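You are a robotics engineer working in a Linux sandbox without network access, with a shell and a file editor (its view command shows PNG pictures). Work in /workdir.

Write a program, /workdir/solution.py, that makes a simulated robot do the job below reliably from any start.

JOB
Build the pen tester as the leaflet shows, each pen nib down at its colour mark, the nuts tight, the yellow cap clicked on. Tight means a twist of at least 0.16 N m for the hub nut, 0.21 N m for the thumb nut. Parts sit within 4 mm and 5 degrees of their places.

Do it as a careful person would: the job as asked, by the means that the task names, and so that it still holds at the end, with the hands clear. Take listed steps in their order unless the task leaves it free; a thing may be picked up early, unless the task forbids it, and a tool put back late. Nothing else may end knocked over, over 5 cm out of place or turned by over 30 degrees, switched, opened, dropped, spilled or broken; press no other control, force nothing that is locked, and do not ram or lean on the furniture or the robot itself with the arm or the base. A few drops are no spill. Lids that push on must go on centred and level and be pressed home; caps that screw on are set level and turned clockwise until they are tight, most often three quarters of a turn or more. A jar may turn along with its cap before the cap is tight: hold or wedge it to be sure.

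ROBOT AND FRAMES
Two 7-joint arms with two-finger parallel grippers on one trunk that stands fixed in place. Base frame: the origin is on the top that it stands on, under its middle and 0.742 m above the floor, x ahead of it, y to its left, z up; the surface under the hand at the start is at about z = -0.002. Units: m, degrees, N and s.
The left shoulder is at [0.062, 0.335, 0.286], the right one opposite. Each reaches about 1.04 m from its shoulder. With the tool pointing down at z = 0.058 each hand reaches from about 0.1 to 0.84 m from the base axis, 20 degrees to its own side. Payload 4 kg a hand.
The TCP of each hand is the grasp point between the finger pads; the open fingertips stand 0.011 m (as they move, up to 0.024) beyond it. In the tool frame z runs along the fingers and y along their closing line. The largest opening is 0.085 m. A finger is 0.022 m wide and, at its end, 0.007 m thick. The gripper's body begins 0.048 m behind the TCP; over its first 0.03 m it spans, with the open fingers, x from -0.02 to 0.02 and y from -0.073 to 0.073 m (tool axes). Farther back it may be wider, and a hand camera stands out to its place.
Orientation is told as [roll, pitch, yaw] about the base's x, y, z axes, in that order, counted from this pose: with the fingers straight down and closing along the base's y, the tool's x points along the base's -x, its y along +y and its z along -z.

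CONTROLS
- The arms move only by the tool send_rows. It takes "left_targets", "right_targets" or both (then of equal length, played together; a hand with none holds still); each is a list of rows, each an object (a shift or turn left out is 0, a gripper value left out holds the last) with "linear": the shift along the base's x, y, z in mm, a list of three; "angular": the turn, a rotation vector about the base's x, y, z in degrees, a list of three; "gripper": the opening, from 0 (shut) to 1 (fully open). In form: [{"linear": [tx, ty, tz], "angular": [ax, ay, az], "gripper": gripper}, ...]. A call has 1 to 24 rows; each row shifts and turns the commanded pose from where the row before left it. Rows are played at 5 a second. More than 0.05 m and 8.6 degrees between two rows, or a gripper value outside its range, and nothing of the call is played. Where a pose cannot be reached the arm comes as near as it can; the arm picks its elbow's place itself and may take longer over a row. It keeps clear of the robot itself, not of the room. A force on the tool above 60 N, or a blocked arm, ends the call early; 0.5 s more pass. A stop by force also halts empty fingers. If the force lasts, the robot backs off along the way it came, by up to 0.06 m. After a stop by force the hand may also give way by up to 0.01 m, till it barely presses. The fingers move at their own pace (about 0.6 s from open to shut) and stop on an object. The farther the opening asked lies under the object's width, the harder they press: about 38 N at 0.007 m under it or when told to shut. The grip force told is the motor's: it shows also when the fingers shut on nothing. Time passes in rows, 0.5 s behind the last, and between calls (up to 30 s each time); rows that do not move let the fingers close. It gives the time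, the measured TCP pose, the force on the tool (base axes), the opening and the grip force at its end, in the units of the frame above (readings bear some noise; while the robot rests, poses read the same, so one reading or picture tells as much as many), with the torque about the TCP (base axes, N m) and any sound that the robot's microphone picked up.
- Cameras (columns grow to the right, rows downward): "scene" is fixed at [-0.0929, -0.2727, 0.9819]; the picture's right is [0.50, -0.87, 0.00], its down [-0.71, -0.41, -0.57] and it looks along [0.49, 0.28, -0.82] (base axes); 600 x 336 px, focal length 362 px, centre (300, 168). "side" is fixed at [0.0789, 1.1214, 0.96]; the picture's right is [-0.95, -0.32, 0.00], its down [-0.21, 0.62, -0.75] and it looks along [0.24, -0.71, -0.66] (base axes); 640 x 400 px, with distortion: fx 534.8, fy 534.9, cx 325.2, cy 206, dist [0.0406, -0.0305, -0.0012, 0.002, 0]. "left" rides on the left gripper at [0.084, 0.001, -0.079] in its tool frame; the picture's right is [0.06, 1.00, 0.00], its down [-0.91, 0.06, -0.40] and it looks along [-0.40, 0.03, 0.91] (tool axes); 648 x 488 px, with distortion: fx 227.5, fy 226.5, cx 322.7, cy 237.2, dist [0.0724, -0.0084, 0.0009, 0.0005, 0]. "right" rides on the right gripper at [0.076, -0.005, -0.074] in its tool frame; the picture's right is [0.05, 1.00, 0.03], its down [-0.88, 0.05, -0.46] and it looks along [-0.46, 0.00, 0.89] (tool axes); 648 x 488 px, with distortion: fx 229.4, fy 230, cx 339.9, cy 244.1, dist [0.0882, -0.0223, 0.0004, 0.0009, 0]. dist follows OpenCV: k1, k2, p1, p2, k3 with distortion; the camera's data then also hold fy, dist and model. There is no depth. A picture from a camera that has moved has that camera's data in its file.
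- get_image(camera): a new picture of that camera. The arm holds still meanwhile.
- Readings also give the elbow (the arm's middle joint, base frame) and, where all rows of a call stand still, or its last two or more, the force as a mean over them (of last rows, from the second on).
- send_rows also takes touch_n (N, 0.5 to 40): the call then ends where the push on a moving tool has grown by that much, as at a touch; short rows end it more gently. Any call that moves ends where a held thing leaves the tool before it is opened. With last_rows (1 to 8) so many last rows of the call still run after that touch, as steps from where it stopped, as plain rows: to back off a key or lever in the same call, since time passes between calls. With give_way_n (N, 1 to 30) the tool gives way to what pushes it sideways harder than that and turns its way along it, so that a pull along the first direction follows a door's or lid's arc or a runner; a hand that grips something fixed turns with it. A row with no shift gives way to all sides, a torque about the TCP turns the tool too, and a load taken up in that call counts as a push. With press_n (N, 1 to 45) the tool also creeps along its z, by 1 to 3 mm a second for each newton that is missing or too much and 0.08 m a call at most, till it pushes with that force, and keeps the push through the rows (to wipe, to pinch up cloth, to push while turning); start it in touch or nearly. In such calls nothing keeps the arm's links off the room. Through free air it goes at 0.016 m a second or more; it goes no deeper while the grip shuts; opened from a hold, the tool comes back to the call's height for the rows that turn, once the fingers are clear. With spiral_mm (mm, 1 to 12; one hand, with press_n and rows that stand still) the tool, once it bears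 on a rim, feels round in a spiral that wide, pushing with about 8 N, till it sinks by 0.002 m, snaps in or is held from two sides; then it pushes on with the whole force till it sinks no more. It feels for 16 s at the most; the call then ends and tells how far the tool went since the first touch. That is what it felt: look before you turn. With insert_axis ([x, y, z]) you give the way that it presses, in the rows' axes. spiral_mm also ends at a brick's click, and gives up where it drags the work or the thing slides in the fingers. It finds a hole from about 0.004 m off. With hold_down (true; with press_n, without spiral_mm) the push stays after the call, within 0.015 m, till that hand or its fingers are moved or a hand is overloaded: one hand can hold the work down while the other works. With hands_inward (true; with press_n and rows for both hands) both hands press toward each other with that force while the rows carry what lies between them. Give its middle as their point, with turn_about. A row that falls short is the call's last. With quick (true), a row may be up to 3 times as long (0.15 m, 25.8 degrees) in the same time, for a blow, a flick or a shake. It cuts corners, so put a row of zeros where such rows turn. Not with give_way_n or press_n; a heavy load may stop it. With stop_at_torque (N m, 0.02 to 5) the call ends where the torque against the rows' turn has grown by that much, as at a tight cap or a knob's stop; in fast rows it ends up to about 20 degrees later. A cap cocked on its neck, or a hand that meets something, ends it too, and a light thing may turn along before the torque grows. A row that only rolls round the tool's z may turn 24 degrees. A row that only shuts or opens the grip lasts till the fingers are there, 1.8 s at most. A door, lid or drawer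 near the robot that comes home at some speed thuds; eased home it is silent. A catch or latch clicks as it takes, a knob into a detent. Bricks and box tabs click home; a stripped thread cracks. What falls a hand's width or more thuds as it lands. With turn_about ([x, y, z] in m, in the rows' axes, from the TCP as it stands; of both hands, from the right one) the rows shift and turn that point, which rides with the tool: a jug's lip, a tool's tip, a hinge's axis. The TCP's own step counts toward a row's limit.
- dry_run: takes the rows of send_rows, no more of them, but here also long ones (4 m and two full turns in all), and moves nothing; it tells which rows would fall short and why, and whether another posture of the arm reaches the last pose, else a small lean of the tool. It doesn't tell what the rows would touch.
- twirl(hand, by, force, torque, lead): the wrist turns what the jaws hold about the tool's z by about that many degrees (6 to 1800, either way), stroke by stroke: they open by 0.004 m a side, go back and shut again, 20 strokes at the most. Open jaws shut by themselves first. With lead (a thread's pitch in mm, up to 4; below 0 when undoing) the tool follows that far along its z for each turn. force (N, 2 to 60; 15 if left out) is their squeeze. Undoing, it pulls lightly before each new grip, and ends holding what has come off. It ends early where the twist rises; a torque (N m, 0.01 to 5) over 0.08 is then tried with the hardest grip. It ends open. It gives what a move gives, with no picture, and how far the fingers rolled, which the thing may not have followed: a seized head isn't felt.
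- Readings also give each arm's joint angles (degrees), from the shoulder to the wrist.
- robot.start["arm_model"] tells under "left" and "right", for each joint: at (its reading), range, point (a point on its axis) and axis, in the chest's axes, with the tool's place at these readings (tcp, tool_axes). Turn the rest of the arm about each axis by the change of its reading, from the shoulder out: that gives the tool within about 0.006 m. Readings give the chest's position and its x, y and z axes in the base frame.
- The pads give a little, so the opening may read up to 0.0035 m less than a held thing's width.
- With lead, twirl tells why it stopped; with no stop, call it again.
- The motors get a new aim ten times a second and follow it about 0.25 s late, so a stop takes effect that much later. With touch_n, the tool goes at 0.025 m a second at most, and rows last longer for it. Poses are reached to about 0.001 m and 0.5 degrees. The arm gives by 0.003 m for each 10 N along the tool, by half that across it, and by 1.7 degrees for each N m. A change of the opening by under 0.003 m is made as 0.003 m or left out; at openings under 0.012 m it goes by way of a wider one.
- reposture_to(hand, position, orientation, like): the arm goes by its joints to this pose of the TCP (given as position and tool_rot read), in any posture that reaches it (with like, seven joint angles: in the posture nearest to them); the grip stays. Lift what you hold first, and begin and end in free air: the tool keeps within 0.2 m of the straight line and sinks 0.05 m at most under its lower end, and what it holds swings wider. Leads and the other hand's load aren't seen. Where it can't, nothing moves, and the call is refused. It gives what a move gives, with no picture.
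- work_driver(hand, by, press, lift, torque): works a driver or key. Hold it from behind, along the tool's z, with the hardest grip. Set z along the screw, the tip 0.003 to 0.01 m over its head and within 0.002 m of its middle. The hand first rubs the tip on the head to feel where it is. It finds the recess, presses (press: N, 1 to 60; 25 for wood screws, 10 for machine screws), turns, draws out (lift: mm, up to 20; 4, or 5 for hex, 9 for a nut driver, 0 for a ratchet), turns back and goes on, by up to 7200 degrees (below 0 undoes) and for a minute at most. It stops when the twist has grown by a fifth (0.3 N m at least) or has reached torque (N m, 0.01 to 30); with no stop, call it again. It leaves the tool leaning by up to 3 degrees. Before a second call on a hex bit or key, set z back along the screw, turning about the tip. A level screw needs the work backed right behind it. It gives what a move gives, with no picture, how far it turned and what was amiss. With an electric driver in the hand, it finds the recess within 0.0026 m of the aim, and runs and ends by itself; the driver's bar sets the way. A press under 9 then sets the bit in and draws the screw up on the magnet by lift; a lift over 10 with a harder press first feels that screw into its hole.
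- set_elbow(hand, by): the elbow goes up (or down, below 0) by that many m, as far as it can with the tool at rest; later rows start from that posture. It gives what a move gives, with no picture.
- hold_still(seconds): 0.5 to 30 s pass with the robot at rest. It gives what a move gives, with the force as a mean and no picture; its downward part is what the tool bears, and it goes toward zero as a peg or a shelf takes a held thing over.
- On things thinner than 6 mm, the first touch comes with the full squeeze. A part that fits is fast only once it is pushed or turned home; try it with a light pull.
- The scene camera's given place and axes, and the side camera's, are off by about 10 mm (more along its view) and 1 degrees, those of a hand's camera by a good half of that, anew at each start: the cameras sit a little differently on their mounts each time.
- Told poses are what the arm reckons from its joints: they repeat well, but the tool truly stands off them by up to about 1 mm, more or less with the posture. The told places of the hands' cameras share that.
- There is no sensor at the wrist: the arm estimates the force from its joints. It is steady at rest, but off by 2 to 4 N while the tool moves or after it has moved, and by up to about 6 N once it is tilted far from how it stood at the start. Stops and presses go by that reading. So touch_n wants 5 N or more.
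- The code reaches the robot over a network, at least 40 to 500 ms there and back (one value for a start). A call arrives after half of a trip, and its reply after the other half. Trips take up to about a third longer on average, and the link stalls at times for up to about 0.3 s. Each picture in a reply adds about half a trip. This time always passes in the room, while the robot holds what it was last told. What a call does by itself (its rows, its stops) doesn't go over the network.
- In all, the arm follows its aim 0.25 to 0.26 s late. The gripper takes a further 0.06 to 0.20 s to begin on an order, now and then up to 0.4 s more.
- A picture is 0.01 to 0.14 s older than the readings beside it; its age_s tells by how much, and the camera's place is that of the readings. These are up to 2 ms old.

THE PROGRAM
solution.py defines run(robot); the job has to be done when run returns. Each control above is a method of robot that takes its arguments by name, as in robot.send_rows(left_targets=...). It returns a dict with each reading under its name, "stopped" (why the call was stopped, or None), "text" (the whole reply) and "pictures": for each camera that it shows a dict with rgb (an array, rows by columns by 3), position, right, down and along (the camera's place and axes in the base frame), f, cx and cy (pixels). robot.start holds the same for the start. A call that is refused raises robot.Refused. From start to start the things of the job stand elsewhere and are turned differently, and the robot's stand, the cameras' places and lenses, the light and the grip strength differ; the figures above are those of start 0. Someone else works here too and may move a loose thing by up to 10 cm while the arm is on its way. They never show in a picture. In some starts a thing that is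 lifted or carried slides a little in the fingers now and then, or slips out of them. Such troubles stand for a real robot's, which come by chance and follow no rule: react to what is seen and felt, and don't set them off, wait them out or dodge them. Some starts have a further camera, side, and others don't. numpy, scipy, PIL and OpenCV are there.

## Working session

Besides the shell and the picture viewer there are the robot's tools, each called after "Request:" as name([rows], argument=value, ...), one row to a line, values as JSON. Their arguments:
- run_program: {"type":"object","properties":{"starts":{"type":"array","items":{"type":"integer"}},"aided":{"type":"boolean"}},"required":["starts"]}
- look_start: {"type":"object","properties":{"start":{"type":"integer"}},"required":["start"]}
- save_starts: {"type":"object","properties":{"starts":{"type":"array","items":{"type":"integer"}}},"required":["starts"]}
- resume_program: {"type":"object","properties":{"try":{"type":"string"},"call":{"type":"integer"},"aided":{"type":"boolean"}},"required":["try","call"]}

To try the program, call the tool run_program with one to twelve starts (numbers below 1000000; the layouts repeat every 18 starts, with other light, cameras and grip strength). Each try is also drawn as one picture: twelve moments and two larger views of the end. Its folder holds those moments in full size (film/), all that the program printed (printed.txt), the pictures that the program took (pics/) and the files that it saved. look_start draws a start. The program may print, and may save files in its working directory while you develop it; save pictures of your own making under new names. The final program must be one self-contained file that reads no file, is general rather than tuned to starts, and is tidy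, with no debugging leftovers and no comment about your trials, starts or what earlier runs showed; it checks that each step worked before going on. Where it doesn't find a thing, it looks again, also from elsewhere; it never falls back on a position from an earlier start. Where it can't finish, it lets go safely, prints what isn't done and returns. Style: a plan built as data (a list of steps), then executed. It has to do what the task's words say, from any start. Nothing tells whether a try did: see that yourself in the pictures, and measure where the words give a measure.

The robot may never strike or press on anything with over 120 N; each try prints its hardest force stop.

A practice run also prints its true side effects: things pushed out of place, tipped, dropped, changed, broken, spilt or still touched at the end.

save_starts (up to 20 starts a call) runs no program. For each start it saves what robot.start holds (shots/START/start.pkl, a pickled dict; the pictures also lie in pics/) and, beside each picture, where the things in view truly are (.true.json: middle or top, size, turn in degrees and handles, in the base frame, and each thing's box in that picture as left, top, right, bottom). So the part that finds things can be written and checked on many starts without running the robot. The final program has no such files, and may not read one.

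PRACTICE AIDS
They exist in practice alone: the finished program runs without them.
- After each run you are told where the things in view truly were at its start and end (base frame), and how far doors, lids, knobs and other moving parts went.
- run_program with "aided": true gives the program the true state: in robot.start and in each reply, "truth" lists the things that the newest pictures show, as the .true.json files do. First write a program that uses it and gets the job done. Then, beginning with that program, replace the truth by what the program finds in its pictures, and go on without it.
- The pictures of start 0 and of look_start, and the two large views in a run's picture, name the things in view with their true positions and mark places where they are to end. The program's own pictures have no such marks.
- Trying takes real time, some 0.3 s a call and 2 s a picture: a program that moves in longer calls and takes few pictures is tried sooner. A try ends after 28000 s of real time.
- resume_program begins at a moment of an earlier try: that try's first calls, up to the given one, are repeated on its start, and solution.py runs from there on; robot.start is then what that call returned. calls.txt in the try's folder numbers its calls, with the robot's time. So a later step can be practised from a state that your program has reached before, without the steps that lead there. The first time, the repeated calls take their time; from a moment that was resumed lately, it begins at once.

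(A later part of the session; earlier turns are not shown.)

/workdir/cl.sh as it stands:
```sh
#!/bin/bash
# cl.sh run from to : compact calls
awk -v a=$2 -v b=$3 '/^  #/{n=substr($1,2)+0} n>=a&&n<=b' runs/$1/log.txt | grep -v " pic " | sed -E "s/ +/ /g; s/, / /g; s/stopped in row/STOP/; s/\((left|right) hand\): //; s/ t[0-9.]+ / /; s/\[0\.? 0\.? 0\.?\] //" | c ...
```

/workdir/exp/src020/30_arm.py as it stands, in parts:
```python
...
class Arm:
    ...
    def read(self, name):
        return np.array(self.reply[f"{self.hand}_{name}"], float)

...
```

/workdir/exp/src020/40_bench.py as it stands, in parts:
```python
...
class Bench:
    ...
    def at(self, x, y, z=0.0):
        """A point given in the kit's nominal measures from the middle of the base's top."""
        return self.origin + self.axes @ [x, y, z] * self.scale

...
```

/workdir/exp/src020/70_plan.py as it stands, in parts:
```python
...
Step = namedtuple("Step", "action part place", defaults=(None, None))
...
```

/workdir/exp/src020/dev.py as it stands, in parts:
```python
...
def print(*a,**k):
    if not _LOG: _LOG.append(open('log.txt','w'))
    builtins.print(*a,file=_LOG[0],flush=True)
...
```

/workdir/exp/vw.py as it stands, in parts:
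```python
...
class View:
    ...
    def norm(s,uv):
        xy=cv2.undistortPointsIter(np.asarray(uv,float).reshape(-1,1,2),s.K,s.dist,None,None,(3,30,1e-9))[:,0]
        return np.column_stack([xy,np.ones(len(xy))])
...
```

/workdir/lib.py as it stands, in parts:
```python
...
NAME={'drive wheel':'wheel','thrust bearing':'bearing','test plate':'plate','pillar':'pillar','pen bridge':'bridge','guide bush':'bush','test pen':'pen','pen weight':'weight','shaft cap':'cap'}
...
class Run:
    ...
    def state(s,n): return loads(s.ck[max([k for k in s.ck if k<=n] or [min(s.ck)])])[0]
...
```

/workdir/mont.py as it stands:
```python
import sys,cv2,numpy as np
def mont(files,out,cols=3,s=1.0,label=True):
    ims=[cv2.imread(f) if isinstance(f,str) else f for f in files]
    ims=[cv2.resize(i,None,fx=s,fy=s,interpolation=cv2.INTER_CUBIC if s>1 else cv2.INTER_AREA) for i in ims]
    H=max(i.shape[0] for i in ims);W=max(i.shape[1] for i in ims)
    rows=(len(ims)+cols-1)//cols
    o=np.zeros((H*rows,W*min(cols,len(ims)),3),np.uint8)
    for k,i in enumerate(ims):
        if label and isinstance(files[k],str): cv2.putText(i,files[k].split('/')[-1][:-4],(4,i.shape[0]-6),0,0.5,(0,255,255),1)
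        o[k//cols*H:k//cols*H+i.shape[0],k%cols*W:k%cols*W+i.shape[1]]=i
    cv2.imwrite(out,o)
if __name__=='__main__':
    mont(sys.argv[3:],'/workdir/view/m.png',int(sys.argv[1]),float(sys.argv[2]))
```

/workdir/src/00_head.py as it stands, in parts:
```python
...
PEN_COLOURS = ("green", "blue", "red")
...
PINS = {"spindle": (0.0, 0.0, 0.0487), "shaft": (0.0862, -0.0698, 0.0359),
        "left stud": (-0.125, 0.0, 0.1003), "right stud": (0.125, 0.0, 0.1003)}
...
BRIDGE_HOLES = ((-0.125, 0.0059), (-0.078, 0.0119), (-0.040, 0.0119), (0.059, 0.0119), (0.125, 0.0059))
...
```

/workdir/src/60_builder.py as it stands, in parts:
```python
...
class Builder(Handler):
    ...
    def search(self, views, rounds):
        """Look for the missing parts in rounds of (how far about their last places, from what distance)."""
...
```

```bash
cd /workdir && python3 - <<'E'
import re,glob,collections
import numpy as np
D=collections.defaultdict(list)
for d in sorted(glob.glob('runs/02[012]_*')):
    L=open(d+'/log.txt').read().split("===== Step(action='fit'")[0].split('\n')
    n=0; rows=[]
    for l in L:
        if l.startswith('  #'): n=int(l.split()[0][1:])
        m=re.match(r'   cand (.*) (0\.\d+) \[(.*)\] (\d+) (\w+) (\w+)',l)
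        if m and m[6]=='True': rows.append((n,m[1],float(m[2]),int(m[4]),m[5]))
    print(d[5:],n,' '.join(f"{r[0]}:{r[1][:6]}={r[2]}{'L' if r[3] else ''}{'' if r[4]=='True' else '-'}" for r in rows if r[2]<0.40), 'DOUBT' if any('DOUBT' in l for l in L) else '')
E
```

```text
020_start72 96 96:red pe=0.38 96:weight=0.29 96:green =0.28 96:weight=0.38 
020_start73 98  
020_start74 183 183:pillar=0.26- 183:pillar=0.25- 
020_start75 98 93:red pe=0.36 DOUBT
020_start76 94 90:cap=0.38 90:thumb =0.37 90:weight=0.32 90:pillar=0.25- 90:weight=0.32 94:weight=0.34 DOUBT
020_start77 104 99:thumb =0.36 99:blue p=0.31 99:pillar=0.28- 99:blue p=0.31 104:blue p=0.39 DOUBT
020_start78 112 104:thumb =0.34 104:weight=0.32 104:weight=0.32 108:weight=0.34 DOUBT
020_start79 98  
020_start82 94  
020_start84 101 93:weight=0.37 93:weight=0.33 93:green =0.33 93:blue p=0.32 93:red pe=0.28 93:green =0.33 93:red pe=0.28 101:green =0.38 DOUBT
020_start87 112 108:thumb =0.39 108:weight=0.35 108:weight=0.3 108:pillar=0.26- 108:weight=0.3 DOUBT
020_start89 118 118:hub nu=0.38 
021_start78 115 111:thumb =0.38 111:weight=0.34 DOUBT
021_start79 111 111:weight=0.39 111:pillar=0.38 111:thumb =0.35 111:thumb =0.35 111:weight=0.35 111:cap=0.33 
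021_start87 112 108:thumb =0.35 108:weight=0.35 108:weight=0.32 108:weight=0.32 DOUBT
021_start89 103 103:thumb =0.39 
022_start60 106 100:weight=0.37 100:thumb =0.37 100:thumb =0.34 100:cap=0.33 100:green =0.26 100:green =0.26 DOUBT
022_start69 101 101:weight=0.39 101:weight=0.37 101:weight=0.36 
022_start71 84 84:pillar=0.35 
022_start90 94 94:thumb =0.38 94:weight=0.37 94:weight=0.35 94:thumb =0.33 
022_start91 109 105:weight=0.38 105:thumb =0.33 105:thumb =0.33 DOUBT
022_start92 73 73:green =0.33- 73:blue p=0.33- 73:red pe=0.33- 
022_start93 107 103:red pe=0.33 DOUBT
022_start95 129 129:weight=0.37 129:green =0.37 129:thumb =0.37 129:thumb =0.33 129:thumb =0.33 129:thumb =0.28L 
```

```bash
cd /workdir && cat src/50_crew.py
```

```text
# ---------------------------------------------------------------------------
# Both arms at the bench: getting about and looking
# ---------------------------------------------------------------------------

def effort(hand, start, poses):
    """Roughly the seconds that the arm needs to get to each pose."""
    return np.abs(posture(hand, poses)[0] - posture(hand, start)[0]).max(-1) / 40


class Crew:
    """The two arms. One works while the other waits out of its way."""

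    def __init__(self, robot):
        self.arms = sorted((Arm(robot, hand) for hand in SIDE), key=lambda arm: SIDE[arm.hand] * arm.pose[1])
        self.active, self.bench, self.headroom, self.tries, self.dead_ends = None, None, 0.0, 0, []

    def variety(self, shape):
        """Random extra costs, by which a repeated step is done in another way."""
        return np.random.default_rng(self.tries).uniform(0, min(self.tries, 3), shape)

    def other(self, arm):
        return self.arms[arm is self.arms[0]]

    def body(self, arm):
        elbow, wrist = arm.read("elbow"), backed(arm.pose, WRIST_TO_TCP)[:3]
        return [Solid.rod(SHOULDER[arm.hand], elbow, 0.065), Solid.rod(elbow, wrist, 0.07),
                Solid.rod(backed(arm.pose, 0.37)[:3], backed(arm.pose, -0.03)[:3], 0.11)]

    def room(self, *left_out):
        """What an arm keeps away from; the headroom is left over the whole table for parts that are not yet found."""
        return self.bench.solids(*left_out) + [self.bench.ground(self.headroom)]

    def use(self, arm):
        """Make room for this arm by drawing the other one back to its own side."""
        idle = self.other(arm)
        if self.active is not arm:
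            twist = np.clip(to_polar(idle.hand, idle.pose)[3], -100, 100)
            rests = from_polar(idle.hand, [(SIDE[idle.hand] * out, radius, 0.37, turn, 0)
                                           for out in (75, 100, 50, 125, 25, 0, -20)
                                           for turn in (twist, 0) for radius in (0.25, 0.22)])
            self.travel(idle, rests[self.gaps(idle, rests, idle.balls(), self.room()) > 0.045])
        self.active = arm

    def gaps(self, arm, poses, balls, solids):
        """The clearance at each pose, or -1 where the joints cannot take it."""
        gaps = np.full(len(poses), -1.0)
        able = posture(arm.hand, poses)[3] > 0
        if able.any():
            gaps[able] = clearance(*arm_balls(arm.hand, poses[able], balls), [*solids, waiting_arm(self.other(arm).hand)])
        return gaps

    def travel(self, arm, goals, opening=None):
        """Go to the first of these poses that has a clear route."""
        body = self.body(self.other(arm))
        solids = self.room() + body
        balls = arm.balls() if opening is None else np.concatenate([arm.balls(), hand_balls(opening)])
        free = (goal for goal in goals if clearance(*arm_balls(arm.hand, goal, balls), body)[0] > 0)
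        ways = [Way(arm.hand, arm.pose, goal, balls, solids) for goal in itertools.islice(free, 6)]
        level = min if arm.held else max
        for route in itertools.chain((way.plain(level(way.ends[:, 2])) for way in ways),
                                     (way.winding() for way in ways[:2])):
            if route is not None:
                return arm.follow(route, solids, opening)
        self.dead_ends += list(goals[:1])
        raise Setback("there is no clear way for the arm")

    def send_either(self, poses, costs, opening):
        """Bring whichever arm suits best to one of the poses, which have a cost for both arms or for each."""
        costs = costs + [np.where(self.gaps(arm, poses, arm.balls(), self.room()) > 0.035,
                                  effort(arm.hand, arm.pose, poses) + 6 * (arm is not self.active), np.inf)
                         for arm in self.arms]
        best = costs.min(1).argmin()
        if np.isinf(costs[best].min()):
            raise Setback("no hand gets to that place")
        self.use(self.arms[best])
        order = np.argsort(costs[best])[:np.isfinite(costs[best]).sum()]
        self.travel(self.active, poses[order[::3]], opening)
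        return self.active

    def look_round(self, station):
        """Pictures from high up near the robot, while each hand turns and nods on the spot."""
        def pose(arm, twist, tilt):
            centre = station * np.array([1, SIDE[arm.hand], 1])
            return pose_for(centre, [0, 0, -0.15], wrap(bearing(centre - SHOULDER[arm.hand]) + 180 + twist), tilt)

        views, ends, self.active = [], {}, None
        for arm in self.arms:
            if arm.pose[2] < 0.35:
                arm.line(shifted(arm.pose, (0.36 - arm.pose[2]) * UP), 0.03)
            twist = to_polar(arm.hand, arm.pose)[3]
            ends[arm] = math.copysign(140, twist)
            stops = np.array([to_polar(arm.hand, on) for on in np.linspace(arm.pose, pose(arm, ends[arm], 0), 5)])
            stops[:, 3] = np.linspace(twist, ends[arm], 5)
            arm.follow(swing(arm.hand, stops), [])
        for arm in self.arms:
            views.append(arm.picture())
            for twist, tilt in zip(np.linspace(ends[arm], -ends[arm], 7)[1:], (24, -12, 24, -12, 24, 0)):
                arm.follow(swing(arm.hand, [to_polar(arm.hand, p) for p in (arm.pose, pose(arm, twist, tilt))]), [])
                views.append(arm.picture())
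        return views

    def look_at(self, point, distance, side=UP, earlier=()):
        """A picture of the point from about that far and that side, from elsewhere than the earlier views."""
        yaws, tilts = (a.ravel() for a in np.meshgrid(np.arange(0, 360, 15), (-30, -15, 0, 15, 30, 45)))
        poses = np.concatenate([pose_for(point, CAMERA + far * distance * turned(0, off)[:, 2], yaws, tilts)
                                for off in (5, -15) for far in (1.0, 1.3)])
        eyes = poses[:, :3] + tool_axes(poses) @ CAMERA
        cost = 8 * np.linalg.norm(unit(eyes - point) - unit(side), axis=1) + 20 * np.linalg.norm(eyes - point, axis=1)
        for view in earlier:
            cost += 20 * np.maximum(0, 0.5 - np.linalg.norm(eyes - view.eye, axis=1) / distance)
        cost += 20 * hidden(eyes, point, [s for s in self.bench.solids() if s.distance(point) > 0.002])
        return self.send_either(poses, cost, FULL_OPENING).picture()

    def peek(self, arm, pose, part, opening=None):
        """A picture of the part from nearly above, with the hand near the pose and turned as it is there."""
        shifts = np.array(list(itertools.product(np.arange(0, 0.21, 0.02), (0, -0.03, 0.03, -0.07, 0.07),
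                                                 (0.005, 0.03, 0.06, 0.1))))
        poses = np.concatenate([shifted(np.tile([*pose[:4], tilt], (len(shifts), 1)), shifts @ turned(pose[3]).T)
                                for tilt in (pose[4], pose[4] / 3)])
        axes, points = tool_axes(poses), part.spots()
        eyes, in_tool = poses[:, :3] + axes @ CAMERA, (points - poses[:, None, :3]) @ axes
        in_hand = [Solid((0, 0, -0.03), (0.014, 0.07, 0.056)), *(arm.held.solids(0.005) if arm.held else ())]
        unseen = (hidden(eyes[:, None], points, self.bench.solids(part)) | hidden(CAMERA, in_tool, in_hand)
                  | (unit(in_tool - CAMERA) @ turned(0, -25)[:, 2] < 0.78))
        gaps = self.gaps(arm, poses, hand_balls(opening) if opening else arm.balls(), self.room())
        cost = (3 * unseen.mean(1) + np.linalg.norm(unit(eyes - part.middle) - UP, axis=1)
                + 4 * np.linalg.norm(poses[:, :3] - pose[:3], axis=1) + 0.01 * np.abs(poses[:, 4] - pose[4])
                + 0.003 / np.maximum(gaps, 0.001))
        self.travel(arm, poses[gaps > 0.002][np.argsort(cost[gaps > 0.002])], opening)
        return arm.picture()

    def tour(self, cells, distance, earlier=()):
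        """Pictures that show each of the cells from close by, and from elsewhere than the earlier ones."""
        views = []
        while len(cells):
            arm = self.active or self.arms[1]
            crowd = (np.linalg.norm(cells[:, None] - cells, axis=-1) < 0.5 * distance).sum(1)
            far = np.linalg.norm((cells - arm.pose[:3])[:, :2], axis=1) + (SIDE[arm.hand] * cells[:, 1] < 0)
            target = cells[np.argmax(crowd / (0.2 + far) ** 3)]
            seen = np.linalg.norm(cells - target, axis=1) < 0.25 * distance
            with contextlib.suppress(Setback):
                view = self.look_at(target, distance, earlier=[*earlier, *views])
                views.append(view)
                seen |= (view.shows(cells) & ~hidden(view.eye, cells, self.bench.solids())
                         & (np.linalg.norm(cells - view.eye, axis=1) < 1.4 * distance))
            cells = cells[~seen]
        return views
```

```bash
cd /workdir && grep -n "=====\|did not\|locate thumb" runs/022_start92/log.txt | sed -n '/thumb/,/read_marks/p' | cut -c1-120 | head -60; grep -n "Step(action='tighten', part='thumb nut', place='right stud') try 0" runs/022_start92/log.txt
```

```text
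469:===== Step(action='fit', part='thumb nut', place='left stud') try 0 call 322
474:   locate thumb nut [0.7 0.2 0. ] 0.5
477:   locate thumb nut [-0.6 -0.2 -0. ] 0.36
497:   locate thumb nut [ 0.2 -0.2  0.4] 0.46
498:===== Step(action='tighten', part='thumb nut', place='left stud') try 0 call 341
502:   locate thumb nut [ 0.1 -1.   0. ] 0.5
505:   locate thumb nut [-0.   0.   1.1] 0.48
562:   locate thumb nut [ 0.3  0.3 -1. ] 0.45
563:===== Step(action='fit', part='thumb nut', place='right stud') try 0 call 402
578:   locate thumb nut [-1.8 -1.5  0. ] 0.4
581:   locate thumb nut [-0.2  0.1  0. ] 0.4
601:   locate thumb nut [-0.5  0.7  0.3] 0.5
602:===== Step(action='tighten', part='thumb nut', place='right stud') try 0 call 431
606:   locate thumb nut [ 2.1 -0.2  0. ] 0.54
610:   locate thumb nut [-0.4  0.   1.4] 0.48
783:tighten thumb nut at the right stud: the thumb nut did not get tight
784:===== Step(action='tighten', part='thumb nut', place='right stud') try 1 call 609
788:   locate thumb nut [ 1.8  0.2 -0. ] 0.43
791:   locate thumb nut [-0.2 -0.4 -5.8] 0.48
907:tighten thumb nut at the right stud: the thumb nut did not get tight
908:===== Step(action='tighten', part='thumb nut', place='right stud') try 2 call 729
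912:   locate thumb nut [ 1.8 -1.2 -0. ] 0.45
915:   locate thumb nut [-0.1  0.8 -6.6] 0.45
1027:tighten thumb nut at the right stud: the thumb nut did not get tight
1028:===== Step(action='tighten', part='thumb nut', place='right stud') try 3 call 845
1033:   locate thumb nut [ 2.  -0.7 -0. ] 0.45
1037:   locate thumb nut [-0.1  0.5 -5.5] 0.47
1178:tighten thumb nut at the right stud: the thumb nut did not get tight
1179:===== Step(action='tighten', part='thumb nut', place='right stud') try 4 call 992
1183:   locate thumb nut [ 1.5 -1.1 -0. ] 0.45
1186:   locate thumb nut [ 0.3  0.6 -6.3] 0.49
1224:   locate thumb nut [0.2 1.  1.6] 0.44
1225:===== Step(action='read_marks', part=None, place=None) try 0 call 1034
602:===== Step(action='tighten', part='thumb nut', place='right stud') try 0 call 431
```

```bash
cd /workdir && f(){ ./cl.sh 022_start92 $1 $2 | sed -E 's/q\[.*//; s/ -> //' ; }; f 420 446; echo ...; f 540 575; echo ...; f 992 1034
```

```text
 #420 r 6 [78.6 56.5 67.1][0.1227 0.1493 0.1052] [-0.3 -3.5 -158.4] F[-0.4 -0.1 -1.8] M-0.29 w0.0319 g24.0 
 #421 r 5 [123.4 47.5 83.8][0.2464 0.196 0.1881] [0.2 -1.7 165.5] F[0.6 -0.4 -1.4] M-0.21 w0.0319 g23.7 
 locate stud [-2.1 0.1 0. ] 0.47
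 grip 
 #423 r 5 [ 75.4 -19.7 -5. ][0.3212 0.1768 0.1833] [0.1 -5.3 165.6] F[-0.5 0.6 -1.7] M-0.27 w0.0319 g23.4 
 grip 
 #425 r 2 [ 0. 0. -7.][0.3211 0.1772 0.1765] [0.2 -5.1 165.6] F[-1.2 -0.1 -1.1] M-0.31 w0.0319 g24.3 
 #426 r 4 [ -0.3 -0.3 -13.4] {'touch_n': 8}[0.3207 0.1777 0.1646] [-0.4 -4.9 165.6] F[1.9 2.1 0.4] M-0.43 w0.0319 g23.5 
 short -0.5
 #427 r 1 [41.9][0.3204 0.1765 0.1634] [-0.3 -4.9 165.6] F[-0.5 0.3 -1.5] M-0.36 w0.042 g0.1 
 #428 r 4 [ 3.4 -0.9 39.8][0.3246 0.1753 0.2038] [-0.4 -4.9 165.6] F[-0.6 -0.4 -2.2] M-0.43 w0.042 g0.0 
 #430 r 5 [-77.5 19.9 5. ][0.2467 0.1948 0.208] [0.2 -1.6 165.4] F[0.4 0.5 -1.0] M-0.26 w0.042 g0.1 
 locate thumb nut [-0.5 0.7 0.3] 0.5
===== Step(action='tighten' part='thumb nut' place='right stud') try 0 call 431
 #432 r 7 [ 18.2 -40.1 0.8] [45.9][0.2647 0.156 0.2098] [0.2 -0.6 -159.1] F[-0.9 0.9 -1.3] M-0.35 w0.046 g0.0 
 #433 r 6 [ 16.6 -48.3 0. ] [45.9][0.2812 0.1071 0.2088] [0.2 0.0 -116.9] F[-1.4 1.2 -0.4] M-0.28 w0.046 g0.1 
 locate thumb nut [ 2.1 -0.2 0. ] 0.54
 #435 r 6 [38.3 71.1 -5. ][0.3196 0.1787 0.2038] [0.3 -0.1 -117.0] F[0.1 0.9 0.0] M-0.27 w0.046 g0.0 
 #436 r reposture_to[0.3203 0.1779 0.2051] [0.2 0.0 -117.0] F[0.7 0.4 -0.7] M-0.28 w0.046 g0.1 
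 locate thumb nut [-0.4 0. 1.4] 0.48
 #438 r 8 [ -0.4 0. -38.6] {'touch_n': 10}[0.3203 0.1776 0.1653] [0.2 0.0 -117.0] F[0.2 0.3 -1.6] M-0.38 w0.046 g0.0 
 #439 r 12[0.3199 0.1779 0.1665] [0.0 -0.2 2.9] F[-0.1 1.4 -0.4] M-0.25 w0.046 g0.1 
 #440 r 1 [27.4][0.3199 0.1784 0.1665] [0.0 -0.2 3.1] F[-0.7 1.4 -0.4] M-0.27 w0.0319 g18.6 
 #441 r 24 [ 0. 0. -0.9][0.3191 0.1785 0.1652] [0.0 0.0 122.8] F[-2.6 2.0 -0.7] M-0.34 w0.0319 g18.6 
 #442 r 1 [39.9][0.32 0.1782 0.1653] [0.0 0.0 123.2] F[-0.3 0.7 -0.8] M-0.4 w0.0399 g0.1 
 #443 r 24[0.3197 0.1783 0.1655] [0.1 -0.1 3.3] F[0.2 1.0 -1.6] M-0.23 w0.0399 g0.3 
 #444 r 1 [27.4][0.3196 0.1784 0.1651] [0.1 -0.1 3.0] F[0.8 0.9 -1.1] M-0.24 w0.0319 g18.2 
 #445 r 24 [ 0. 0. -0.8][0.3194 0.1787 0.1637] [0.1 -0.1 122.9] F[-2.5 2.4 -1.0] M-0.14 w0.0319 g18.6 
 #446 r 1 [39.9][0.3204 0.1781 0.1648] [0.1 -0.1 122.9] F[-0.1 0.6 -1.9] M-0.22 w0.0399 g0.0 
...
 #540 r 1[0.3196 0.1785 0.1568] [0.1 0.1 -11.4] F[-0.3 0.4 -1.7] M-0.04 w0.0323 g23.3 
 #541 r 1[0.32 0.1784 0.1568] [0.1 0.0 -14.7] F[0.0 0.6 -1.2] M-0.11 w0.0319 g24.0 
 #542 r 1[0.3199 0.1784 0.1568] [0.0 0.1 -17.6] F[0.0 -0.4 -1.6] M-0.11 w0.0319 g24.2 
 #543 r 1[0.32 0.1783 0.1568] [0.0 0.0 -20.7] F[-1.2 0.2 -2.2] M-0.24 w0.0315 g23.2 
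 #544 r 1[0.3202 0.1782 0.1568] [0.0 0.0 -23.5] F[-0.3 -1.2 -0.7] M-0.12 w0.0313 g23.5 
 #545 r 1[0.3196 0.1784 0.1568] [-0.1 0.0 -26.2] F[-0.3 1.3 -2.0] M0.07 w0.0313 g23.3 
 #546 r 1[0.3196 0.1784 0.1567] [-0.1 0.0 -29.2] F[0.0 -0.2 -0.5] M0.21 w0.0315 g23.8 
 #547 r 1[0.3196 0.1784 0.1567] [-0.1 0.0 -32.3] F[0.8 0.2 0.1] M0.08 w0.0319 g24.2 
 #548 r 1[0.3198 0.1782 0.1566] [-0.1 0.0 -35.2] F[-0.4 -0.5 -0.3] M0.0 w0.0319 g23.2 
 #549 r 1[0.3197 0.1783 0.1566] [-0.1 0.0 -38.5] F[-1.0 0.6 -0.2] M-0.06 w0.0323 g24.0 
 #550 r 1[0.3195 0.1782 0.1564] [-0.1 0.0 -41.5] F[0.3 0.6 -0.2] M-0.13 w0.0323 g23.9 
 #551 r 1[0.3199 0.1779 0.1564] [-0.1 0.0 -44.7] F[0.5 -0.6 -1.6] M-0.15 w0.0319 g24.1 
 #552 r 1[0.3195 0.1782 0.1564] [-0.1 0.0 -47.4] F[1.0 -0.5 -0.9] M-0.18 w0.0319 g23.9 
 #553 r 1[0.3195 0.1782 0.1564] [-0.2 0.1 -50.8] F[0.6 0.5 -1.1] M-0.27 w0.0315 g23.7 
 #554 r 1[0.3197 0.178 0.1563] [-0.2 0.1 -53.5] F[-0.5 1.0 -1.0] M-0.17 w0.0313 g23.3 
 #555 r 1[0.3194 0.1783 0.1563] [-0.2 0.1 -56.2] F[-0.3 0.6 -1.2] M0.0 w0.0313 g23.7 
 #556 r 18[0.3202 0.1771 0.1572] [-0.1 0.0 123.6] F[0.6 -1.3 -0.6] M-0.04 w0.0313 g23.6 
 #557 r 1 [39.9][0.3197 0.1784 0.1568] [-0.1 0.1 123.0] F[0.4 0.4 -1.1] M-0.35 w0.0403 g0.1 
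 #558 r 24[0.3201 0.1783 0.1563] [-0.2 0.1 3.1] F[0.1 -0.1 -0.9] M-0.35 w0.0403 g0.1 
 #559 r 1 [27.4][0.3196 0.1787 0.1571] [0.0 0.0 3.2] F[-0.6 -0.7 -1.9] M-0.25 w0.0313 g18.4 
 #560 r 1 [0.0][0.3196 0.1787 0.1571] [-0.1 0.1 3.2] F[-1.1 -1.2 -1.8] M-0.37 w0.0313 g23.7 
 #561 r 1[0.3193 0.1787 0.1571] [-0.1 0.1 0.8] F[0.3 0.3 -1.8] M0.06 w0.0315 g24.2 
 #562 r 1[0.3199 0.1787 0.1571] [0.0 0.2 -2.1] F[-1.7 2.1 -1.0] M-0.05 w0.0319 g23.3 
 #563 r 1[0.3199 0.1786 0.157] [0.1 0.2 -5.2] F[0.1 0.8 -0.4] M-0.14 w0.0319 g23.9 
 #564 r 1[0.3198 0.1786 0.157] [0.1 0.2 -8.3] F[-1.1 0.3 -0.8] M-0.11 w0.0319 g23.9 
 #565 r 1[0.3198 0.1786 0.1569] [0.0 0.2 -11.6] F[1.0 -0.8 -0.5] M-0.13 w0.0323 g23.9 
 #566 r 1[0.3199 0.1785 0.1569] [0.0 0.1 -14.5] F[-0.9 0.7 0.1] M-0.16 w0.0319 g23.8 
 #567 r 1[0.3197 0.1785 0.1569] [0.0 0.2 -17.8] F[0.1 0.4 -0.5] M-0.29 w0.0319 g24.2 
 #568 r 1[0.32 0.1784 0.1568] [0.0 0.2 -20.8] F[-0.1 0.9 -0.8] M-0.43 w0.0315 g23.5 
 #569 r 1[0.32 0.1784 0.1568] [0.0 0.2 -23.4] F[0.7 0.4 -1.5] M-0.25 w0.0313 g23.6 
 #570 r 1[0.3195 0.1786 0.1568] [-0.1 0.2 -26.0] F[-0.9 0.8 -1.4] M-0.13 w0.0313 g23.7 
 #571 r 1[0.3195 0.1786 0.1568] [-0.1 0.2 -29.2] F[0.4 0.6 -1.0] M0.01 w0.0315 g23.6 
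 #572 r 1[0.3196 0.1785 0.1567] [-0.1 0.2 -32.2] F[0.6 0.5 -0.1] M-0.05 w0.0319 g23.4 
 #573 r 1[0.3196 0.1785 0.1567] [-0.1 0.2 -35.3] F[0.5 0.3 -0.6] M-0.03 w0.0319 g24.1 
 #574 r 1[0.3196 0.1785 0.1566] [-0.1 0.2 -38.3] F[0.0 1.0 -0.9] M-0.08 w0.0319 g24.1 
 #575 r 1[0.3193 0.1786 0.1566] [-0.1 -0.3 -41.6] F[0.0 1.0 -1.2] M0.04 w0.0323 g23.8 
...
 #992 r 5 [ 0. 0. 40.][0.3198 0.177 0.1965] [-0.1 0.0 123.0] F[0.3 0.9 -1.1] M-0.25 w0.0443 g0.1 
tighten thumb nut at the right stud: the thumb nut did not get tight
===== Step(action='tighten' part='thumb nut' place='right stud') try 4 call 992
 #993 r 9 [-16.6 -30.7 13.1] [45.9][0.3033 0.147 0.2095] [0.0 0.0 175.7] F[-0.4 0.7 -1.5] M-0.25 w0.0443 g0.0 
 #994 r 9 [-21.3 -39.5 0. ] [45.9][0.282 0.1075 0.2096] [0.1 0.1 -116.7] F[0.4 1.2 -1.6] M-0.23 w0.0443 g0.1 
 locate thumb nut [ 1.5 -1.1 -0. ] 0.45
 #996 r 6 [37.7 70.1 -5. ][0.3199 0.178 0.2044] [0.1 -0.2 -116.9] F[0.4 0.4 1.5] M-0.32 w0.0443 g0.0 
 locate thumb nut [ 0.3 0.6 -6.3] 0.49
 #998 r 10 [ 0.4 0.6 -46.3] {'touch_n': 10}[0.32 0.1783 0.1581] [0.1 -0.1 -116.9] F[0.3 1.1 -0.9] M-0.32 w0.0443 g0.1 
 #999 r 12[0.3206 0.1785 0.1589] [0.2 -0.2 3.3] F[0.9 1.6 -1.4] M-0.29 w0.0443 g0.0 
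 #1000 r 1 [27.4][0.3207 0.1784 0.1589] [0.2 -0.2 3.2] F[0.9 1.8 -1.3] M-0.26 w0.0313 g18.7 
 #1001 r 24 [ 0. 0. -0.8][0.3195 0.1779 0.1583] [0.1 0.0 123.1] F[-0.7 -2.0 1.2] M0.05 w0.0313 g18.8 
 #1002 r 1 [39.9][0.3202 0.178 0.1577] [0.2 0.0 123.0] F[0.6 0.9 -1.7] M-0.06 w0.0407 g0.0 
 #1003 r 24[0.3204 0.1781 0.1578] [0.0 -0.1 3.2] F[-0.2 1.1 -2.0] M-0.33 w0.0407 g0.2 
 #1004 r 1 [27.4][0.3203 0.1784 0.1575] [0.0 -0.1 3.2] F[-0.4 0.3 -2.0] M-0.29 w0.0313 g18.3 
 #1005 r 24 [ 0. 0. -0.7][0.3195 0.178 0.1576] [0.1 0.2 123.1] F[-0.8 -0.2 -1.8] M-0.32 w0.0313 g18.7 
 #1006 r 1 [39.9][0.3202 0.1782 0.1566] [0.1 0.2 123.1] F[-0.1 0.4 -1.2] M-0.43 w0.0407 g0.0 
 #1007 r 24[0.3206 0.1787 0.1566] [0.0 0.0 3.4] F[0.7 1.3 -1.0] M-0.28 w0.0407 g0.0 
 #1008 r 1 [27.4][0.3202 0.1786 0.1575] [0.0 -0.1 3.1] F[1.6 0.9 -1.5] M-0.29 w0.0313 g18.7 
 #1009 r 1 [0.0][0.3202 0.1786 0.1575] [0.0 -0.1 3.0] F[1.8 0.9 -0.2] M-0.41 w0.0313 g23.7 
 #1010 r 1[0.3201 0.1785 0.1575] [0.0 -0.1 0.7] F[0.5 0.7 -1.8] M0.09 w0.0313 g24.0 
 #1011 r 1[0.3199 0.1785 0.1575] [0.0 0.0 -2.2] F[0.1 0.1 -1.2] M0.1 w0.0315 g23.2 
 #1012 r 1[0.3196 0.1784 0.1572] [-0.1 0.0 -5.2] F[0.7 -0.1 -0.2] M-0.11 w0.0319 g24.3 
 #1013 r 1[0.3203 0.1783 0.1573] [-0.1 0.0 -8.3] F[0.2 0.1 -1.6] M-0.09 w0.0319 g23.4 
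 #1014 r 1[0.3202 0.1783 0.1573] [-0.1 0.0 -11.2] F[0.4 -0.4 -1.3] M-0.13 w0.0323 g23.5 
 #1015 r 1[0.3203 0.1782 0.1572] [-0.1 0.0 -14.3] F[0.7 0.5 -2.0] M-0.09 w0.0323 g24.4 
 #1016 r 1[0.3204 0.1781 0.1572] [-0.1 0.0 -17.2] F[0.9 1.9 -1.9] M-0.11 w0.0319 g23.9 
 #1017 r 1[0.3201 0.1781 0.1571] [-0.1 0.1 -20.8] F[-0.7 1.0 0.0] M-0.13 w0.0319 g23.7 
 #1018 r 1[0.3205 0.1779 0.1571] [-0.1 0.1 -23.7] F[1.0 0.1 0.4] M-0.24 w0.0315 g23.9 
 #1019 r 1[0.32 0.178 0.1571] [0.1 0.1 -26.6] F[1.3 0.9 -0.2] M0.02 w0.0313 g23.5 
 #1020 r 1[0.3196 0.1781 0.1569] [0.1 0.0 -29.0] F[0.5 1.1 -0.3] M0.21 w0.0313 g23.3 
 #1021 r 1[0.3198 0.178 0.1569] [0.0 0.0 -32.2] F[0.6 0.6 -0.7] M0.22 w0.0315 g24.0 
 #1022 r 1[0.3194 0.1782 0.1569] [0.0 0.0 -35.3] F[1.4 1.5 -1.6] M0.03 w0.0319 g23.8 
 #1023 r 1[0.32 0.1778 0.1568] [0.0 0.1 -38.4] F[1.4 0.3 -1.8] M0.03 w0.0319 g23.9 
 #1024 r 1[0.32 0.1777 0.1568] [0.0 0.0 -41.2] F[1.0 -0.1 -0.7] M-0.01 w0.0323 g23.9 
 #1025 r 1[0.3196 0.178 0.1567] [-0.1 0.0 -44.5] F[0.4 -2.2 -0.2] M-0.11 w0.0323 g23.6 
 #1026 r 1[0.3195 0.1781 0.1567] [-0.1 0.1 -47.5] F[-1.1 1.3 -0.8] M-0.11 w0.0319 g23.9 
 #1027 r 1[0.32 0.1775 0.1568] [-0.2 0.2 -50.4] F[-1.3 -0.4 -2.0] M-0.13 w0.0319 g23.8 
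 #1028 r 1[0.3202 0.177 0.1568] [0.1 -0.3 -53.9] F[-1.8 -2.1 -0.8] M-0.11 w0.0315 g23.8 
 #1029 r 1[0.3204 0.1766 0.1566] [-0.2 0.0 -56.4] F[-0.8 -0.6 -1.2] M-0.05 w0.0313 g23.5 
 #1030 r 1 [41.9][0.3202 0.1779 0.1566] [-0.1 -0.1 -57.0] F[0.2 0.9 -1.3] M-0.33 w0.0416 g0.1 
 #1031 r 5 [ 0. 0. 40.][0.32 0.1784 0.1973] [-0.1 0.0 -57.0] F[0.4 0.0 -1.9] M-0.22 w0.0416 g0.1 
 #1033 r 5 [ 43.6 -67.1 5. ][0.3632 0.1109 0.2017] [0.3 0.3 -56.9] F[-0.9 2.0 -1.9] M-0.22 w0.0416 g0.1 
 locate thumb nut [0.2 1. 1.6] 0.44
===== Step(action='read_marks' part=None place=None) try 0 call 1034
```

```bash
cd /workdir && cat > tq2.py <<'E'
import re,glob,sys
import numpy as np
for d in sorted(f for p in sys.argv[1:] for f in glob.glob(f'runs/{p}*')):
    out=[]
    for blk in open(d+'/log.txt').read().split('=====')[1:]:
        if "'tighten'" not in blk.split('\n')[0]: continue
        R=[(float(m[1]),float(m[2]),float(m[3]),l) for l in blk.split('\n') if (m:=re.search(r' M(-?[\d.]+) w([\d.]+) g([\d.]+)',l))]
        op=[r[0] for r in R if r[2]<1][3:]
        k=max([i for i,r in enumerate(R) if '[0.0] ' in r[3].split('->')[0]] or [0])
        last=[r for r in R[k+1:] if r[2]>5]
        if not last: out.append('none'); continue
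        T=sorted([r[0] for r in last]+[-9])
        out.append(f"off{np.mean(op):+.2f}±{np.std(op):.2f} T{T[-2]-np.mean(op):.2f} n{len(last)} w{1000*np.ptp([r[1] for r in last]):.1f}")
    print(d[5:],' | '.join(out))
E
python3 tq2.py 020 021 022
```

```text
020_start72 off+0.05±0.07 T0.49 n4 w0.8 | off-0.00±0.09 T0.44 n3 w0.4 | off-0.03±0.08 T0.52 n4 w0.4
020_start73 off-0.06±0.05 T0.53 n2 w0.0 | off+0.20±0.09 T0.27 n2 w0.2 | off+0.13±0.10 T0.34 n2 w0.0
020_start74 off+0.02±0.10 T0.39 n20 w1.2 | off+0.01±0.10 T0.36 n20 w1.2 | off-0.09±0.07 T0.38 n20 w1.2
020_start75 off-0.04±0.06 T0.46 n8 w1.1 | off+0.01±0.08 T0.42 n7 w1.3 | off-0.01±0.07 T0.53 n3 w0.3
020_start76 off-0.04±0.05 T0.49 n8 w1.0 | off-0.07±0.08 T0.52 n12 w0.6 | off+0.05±0.05 T0.37 n6 w0.6
020_start77 off+0.05±0.08 T0.43 n2 w0.0 | off+0.00±0.06 T0.48 n2 w0.3 | off+0.11±0.09 T0.34 n3 w0.6
020_start78 
020_start79 
020_start82 off+0.03±0.11 T0.41 n2 w0.0 | off-0.02±0.07 T0.48 n12 w0.8 | off-0.06±0.09 T0.47 n20 w0.8
020_start84 off+0.05±0.08 T0.37 n9 w0.4 | off+0.04±0.05 T0.45 n2 w0.0 | off+0.05±0.07 T0.46 n2 w0.4
020_start87 
020_start89 
021_start78 off-0.10±0.06 T0.66 n11 w0.6 | off-0.01±0.07 T0.50 n11 w1.2 | off-0.02±0.06 T0.45 n11 w1.2 | off-0.03±0.12 T0.52 n10 w1.2 | off-0.05±0.13 T0.48 n10 w1.2 | off-0.02±0.08 T0.44 n10 w1.2 | off-0.06±0.09 T0.49 n9 w1.2
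021_start79 off-0.10±0.10 T0.71 n2 w0.4 | off-0.12±0.11 T0.63 n6 w0.7 | off-0.09±0.09 T0.53 n4 w0.4
021_start87 off-0.06±0.05 T0.49 n4 w0.4 | off-0.02±0.07 T0.44 n9 w0.8 | off-0.05±0.07 T0.45 n20 w0.8
021_start89 off-0.09±0.04 T0.44 n20 w1.2 | off-0.05±0.05 T0.45 n20 w1.2 | off-0.01±0.06 T0.34 n20 w1.2
022_start60 off-0.20±0.07 T0.43 n20 w0.8 | off-0.06±0.09 T0.42 n20 w1.2 | off-0.05±0.09 T0.36 n20 w1.2
022_start69 off-0.01±0.05 T0.51 n3 w0.0 | off-0.05±0.06 T0.49 n3 w0.3 | off-0.02±0.07 T0.47 n3 w0.3
022_start71 off-0.20±0.06 T0.50 n20 w1.3 | off-0.22±0.08 T0.50 n20 w1.3 | off-0.20±0.09 T0.41 n20 w1.3
022_start90 off+0.04±0.08 T0.40 n5 w0.7 | off+0.04±0.09 T0.39 n17 w1.4 | off+0.07±0.09 T0.41 n4 w0.7
022_start91 off-0.02±0.09 T0.65 n2 w0.0 | off-0.07±0.09 T0.52 n14 w1.1 | off-0.04±0.06 T0.52 n2 w0.0
022_start92 off-0.00±0.07 T0.42 n3 w0.4 | off+0.02±0.07 T0.41 n3 w0.2 | off-0.31±0.09 T0.45 n21 w1.0 | off-0.30±0.08 T0.46 n21 w1.0 | off-0.28±0.09 T0.40 n21 w1.0 | off-0.29±0.06 T0.43 n21 w1.0 | off-0.28±0.10 T0.49 n20 w1.0
022_start93 off-0.01±0.05 T0.69 n2 w0.4 | off-0.01±0.06 T0.56 n2 w0.4 | off-0.02±0.04 T0.57 n8 w1.3
022_start95 off-0.10±0.07 T0.56 n7 w1.4 | off-0.09±0.07 T0.55 n3 w0.4
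```

```bash
cd /workdir && cat fin.py; for s in 60 69 71 90 91 92 93; do python3 fin.py 022_start$s 2>&1 | cut -c1-260; grep "   back" runs/022_start$s/log.txt | tr '\n' ' '; echo; done
```

```text
"""end state from the last aided pictures: offsets (mm) of the fitted parts from their places"""
from lib import *
for d in sys.argv[1:]:
    R=Run(d); B=R.state(1e9).bench; out={}
    for (place,kind),p in B.built.items():
        x=dict(PINS).get(place) or (min((x for x,_ in BRIDGE_HOLES),key=lambda x:np.linalg.norm((B.at(x,0)-p.top)[:2])),0)
        for n in R.ns[::-1]:
            T=[t for t in R.log[n][2].get('truth') or [] if NAME.get(t['name'])==kind and np.linalg.norm(t['centre']-p.middle)<0.018]
            if T: out.setdefault(kind,[]).append('%.1f/%d'%(1000*np.linalg.norm((T[0]['centre']-B.at(*x[:2]))[:2]),T[0]['tilt'])); break
    print(d,*(k[:3]+' '+' '.join(v) for k,v in out.items()))
022_start60 bea 0.6/0 whe 1.8/0 pla 0.6/0 cap 1.8/0 pil 0.2/0 1.3/0 bri 1.5/0 bus 1.2/0 0.4/0 0.9/0 pen 1.2/1 0.7/1 1.2/1 wei 1.8/1 1.9/1 2.2/1
   back [-1.2 -0.9 -0. ]    back [ 0.4 -0.2 -0. ]    back [ 0.6  0.1 -0. ] 
022_start69 bea 0.8/0 whe 0.9/0 pla 1.0/0 cap 0.8/0 pil 1.3/0 0.8/0 bri 0.8/0 bus 0.6/0 0.8/0 0.9/0 pen 0.6/1 1.0/1 0.9/1 wei 1.0/1 1.4/1 1.3/1
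   back [ 0.6  0.2 -0. ]    back [ 0.4  1.1 -0. ]    back [-0.1  1.2 -0. ] 
022_start71 bea 0.8/0 whe 1.3/0 pla 0.8/0 cap 1.3/0 pil 0.5/0 1.2/0 bri 0.8/0 bus 1.0/0 1.1/0 0.7/0 pen 1.0/2 1.1/1 0.7/1 wei 3.2/2 3.2/1 1.5/1
   back [ 0.8 -0.3 -0. ]    back [ 1.2  0.5 -0. ]    back [ 1.   0.8 -0. ] 
022_start90 bea 0.7/0 whe 0.5/0 pla 0.8/0 cap 0.9/0 pil 0.3/0 0.5/0 bri 0.6/0 bus 0.5/0 0.4/0 0.9/0 pen 0.5/2 1.2/1 0.9/0 wei 3.3/2 2.6/1 1.8/0
   back [-1.1  1.7 -0. ]    back [ 0.3  1.  -0. ]    back [ 0.9  0.8 -0. ] 
022_start91 bea 0.7/0 whe 0.9/0 pla 0.7/0 cap 0.9/0 pil 0.7/0 0.9/0 bri 0.7/0 bus 0.3/0 0.8/0 0.8/0 pen 0.3/1 0.9/1 0.8/1 wei 1.5/1 2.3/1 1.0/1
   back [ 2.7 -1.2 -0. ]    back [ 0.3  0.  -0. ]    back [-1.  -0.7 -0. ] 
022_start92 bea 0.3/0 whe 1.5/0 pla 0.3/0 cap 1.5/0 pil 0.9/0 1.0/0 bri 1.1/0 bus 0.7/0 1.3/0 0.6/0 pen 0.3/1 1.3/1 0.6/1 wei 1.7/1 2.8/1 1.5/1
   back [ 0.4 -1.3 -0. ]    back [ 0.3  0.5 -0. ]    back [ 0.3  1.  -0. ] 
022_start93 bea 1.0/0 whe 0.7/0 pla 0.7/0 cap 0.7/0 pil 0.6/0 0.9/0 bri 1.0/0 bus 1.5/0 0.9/0 0.9/0 pen 1.1/1 0.9/2 0.9/1 wei 2.4/1 3.1/2 2.9/1
   back [-0.2 -1.6 -0. ]    back [ 0.1 -0.8 -0. ]    back [-0.  -1.2 -0. ] 
```

```bash
cd /workdir && cat > fin2.py <<'E'
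"""vector offsets (mm, kit frame) of bush, pen before/after, weight"""
from lib import *
for d in sys.argv[1:]:
    R=Run(d); B=R.state(1e9).bench
    def last(kind,p,upto=1e9):
        for n in R.ns[::-1]:
            T=[t for t in R.log[n][2].get('truth') or [] if n<=upto and NAME.get(t['name'])==kind and np.linalg.norm(t['centre']-p.middle)<0.018]
            if T: return T[0]
    def first(kind,p):
        for n in R.ns:
            if [t for t in R.log[n][2].get('truth') or [] if NAME.get(t['name'])==kind and np.linalg.norm(t['centre']-p.middle)<0.008]: return n
    f=lambda v:'(%4.1f %4.1f)'%tuple(1000*(v@B.axes)[:2])
    c=np.mean([last(k,p)['centre']-B.at(*dict(PINS)[pl][:2]) for (pl,k),p in B.built.items() if k in('bearing','plate','pillar','wheel','cap')],0)
    print(d,'c',f(c),'bridge',f(last('bridge',B.built['spindle','bridge'])['centre']-B.origin-c))
    for col in PEN_COLOURS:
        pl=col+' mark'
        if (pl,'weight') not in B.built: continue
        w=B.built[pl,'weight']; o=B.at(min((x for x,_ in BRIDGE_HOLES),key=lambda x:np.linalg.norm((B.at(x,0)-w.top)[:2])),0)
        n=first('weight',w)
        seen=[x for x in R.notes if x[0]=='locate' and x[3].kind=='pen' and x[1]<n and np.linalg.norm((x[3].top-w.top)[:2])<0.01][-1][3]
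        ws=[x for x in R.notes if x[0]=='locate' and x[3].kind=='weight' and x[1]>=n][0][3]
        print('  ',col.ljust(5),'bush',f(last('bush',B.built[pl,'bush'])['centre']-o-c),'pen0',f(last('pen',B.built[pl,'pen'],n-1)['centre']-o-c),'pen1',f(last('pen',B.built[pl,'pen'])['centre']-o-c),'W',f(last('weight',w)['centre']-o-c),'| hole',f(B.places[pl].top-o),'pentop',f(seen.top-o),'Wseen',f(ws.top-o))
print(last('pen',B.built[pl,'pen']))
E
python3 fin2.py 022_start{60,69,71,90,91,92,93}
```

```text
022_start60 c (-0.8  0.5) bridge (-0.7 -0.3)
   green bush (-0.1  0.2) pen0 (-1.0 -0.9) pen1 (-0.1  0.2) W ( 0.8  1.3) | hole (-0.6  0.4) pentop (-1.6  1.5) Wseen (-0.1  1.9)
   blue  bush ( 0.6 -0.9) pen0 (-0.4 -1.0) pen1 ( 0.5  0.1) W ( 2.5  0.3) | hole (-0.6  0.4) pentop (-0.7  0.1) Wseen ( 1.7  1.3)
   red   bush (-0.1 -0.4) pen0 ( 0.0 -1.4) pen1 ( 0.8  0.7) W ( 0.7  1.7) | hole (-0.6  0.4) pentop (-0.4 -0.2) Wseen (-0.2  2.7)
022_start69 c ( 0.3 -0.0) bridge ( 0.5 -0.2)
   green bush ( 0.0 -0.5) pen0 ( 0.0 -0.5) pen1 ( 0.0 -0.5) W (-1.0 -0.6) | hole ( 0.4  0.5) pentop ( 0.7 -0.0) Wseen (-0.4 -1.0)
   blue  bush ( 0.4  0.4) pen0 ( 1.4  0.6) pen1 ( 0.5 -0.6) W (-1.4 -0.8) | hole ( 0.4  0.6) pentop ( 1.6  0.4) Wseen (-0.1 -0.2)
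   red   bush ( 0.5  0.4) pen0 ( 1.7 -0.4) pen1 ( 0.5  0.4) W (-0.6  1.3) | hole ( 0.4  0.7) pentop ( 1.6  1.0) Wseen (-0.3  2.1)
022_start71 c (-0.5 -0.6) bridge ( 0.7 -0.2)
   green bush ( 1.2 -0.1) pen0 ( 0.0 -0.8) pen1 ( 1.2 -0.1) W ( 3.6  1.5) | hole ( 0.4 -0.5) pentop (-0.0 -1.2) Wseen ( 1.3  1.0)
   blue  bush ( 1.6  0.9) pen0 ( 0.4  0.2) pen1 ( 1.6  0.9) W ( 3.0  2.7) | hole ( 0.4 -0.3) pentop ( 0.7 -1.6) Wseen ( 2.7  0.8)
   red   bush ( 1.2  0.9) pen0 ( 0.9 -0.1) pen1 (-0.0  0.1) W (-1.0  0.3) | hole ( 0.4 -0.3) pentop ( 1.0 -1.4) Wseen (-0.2 -0.5)
022_start90 c ( 0.2  0.0) bridge (-0.5 -0.5)
   green bush (-0.6  0.2) pen0 (-0.6  0.2) pen1 (-0.6  0.2) W (-1.4  3.1) | hole (-0.8 -0.7) pentop ( 0.5  0.8) Wseen ( 0.1  3.3)
   blue  bush (-0.4  0.3) pen0 (-0.2 -0.6) pen1 (-1.4  0.1) W (-2.6  0.8) | hole (-0.8 -0.6) pentop ( 0.2 -0.6) Wseen (-1.5  1.7)
   red   bush (-0.8 -0.6) pen0 (-0.8 -0.6) pen1 (-0.8 -0.6) W (-1.8 -0.8) | hole (-0.8 -0.6) pentop ( 0.2 -1.3) Wseen (-0.9 -0.7)
022_start91 c (-0.0 -0.8) bridge (-0.0  0.1)
   green bush (-0.3  0.6) pen0 (-0.3 -0.4) pen1 (-0.3  0.6) W (-1.3  1.6) | hole ( 0.6  0.1) pentop (-1.2 -3.4) Wseen (-0.3 -0.7)
   blue  bush ( 0.5  0.1) pen0 ( 0.5  0.1) pen1 (-0.5  0.1) W (-1.6 -0.9) | hole ( 0.6 -0.3) pentop ( 0.6 -0.5) Wseen (-1.6 -1.3)
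   red   bush (-0.0  0.0) pen0 ( 1.0 -0.0) pen1 (-0.0  0.0) W (-1.0  1.0) | hole ( 0.6 -0.4) pentop (-0.1  0.6) Wseen (-1.2 -0.0)
022_start92 c (-0.7 -0.5) bridge ( 0.5 -0.5)
   green bush ( 0.0  0.3) pen0 (-0.1  1.3) pen1 ( 1.0  0.4) W ( 2.1 -0.5) | hole (-0.9 -0.2) pentop (-2.1 -0.7) Wseen ( 0.2 -0.9)
   blue  bush (-0.5  0.1) pen0 ( 0.6 -0.8) pen1 (-0.5  0.1) W (-1.7  2.0) | hole (-0.9  0.1) pentop (-0.3 -0.2) Wseen (-2.7  2.8)
   red   bush ( 0.4  0.0) pen0 ( 0.4  0.0) pen1 ( 0.4  0.0) W (-0.7  0.9) | hole (-0.9  0.1) pentop ( 0.1 -0.1) Wseen (-0.8  1.2)
022_start93 c (-0.2 -0.7) bridge (-0.5  0.0)
   green bush (-0.9 -0.3) pen0 (-0.9 -0.3) pen1 (-0.9  0.7) W (-2.0  1.6) | hole (-0.6 -0.2) pentop (-2.1 -0.1) Wseen (-2.0  1.5)
   blue  bush (-0.6  1.2) pen0 (-0.6  0.2) pen1 (-0.6  1.2) W (-1.7  3.1) | hole (-0.6  0.2) pentop (-1.3  0.1) Wseen (-2.5  1.7)
   red   bush (-0.7  0.4) pen0 (-0.7  0.4) pen1 (-0.7  0.4) W (-2.7  0.3) | hole (-0.6  0.4) pentop (-1.8  0.4) Wseen (-3.0  0.6)
{'name': 'test pen', 'centre': [0.331, 0.34, 0.127], 'size': [0.017, 0.017, 0.148], 'yaw': -95.0, 'tilt': 1, 'foot_top_z': [0.053, 0.202]}
```

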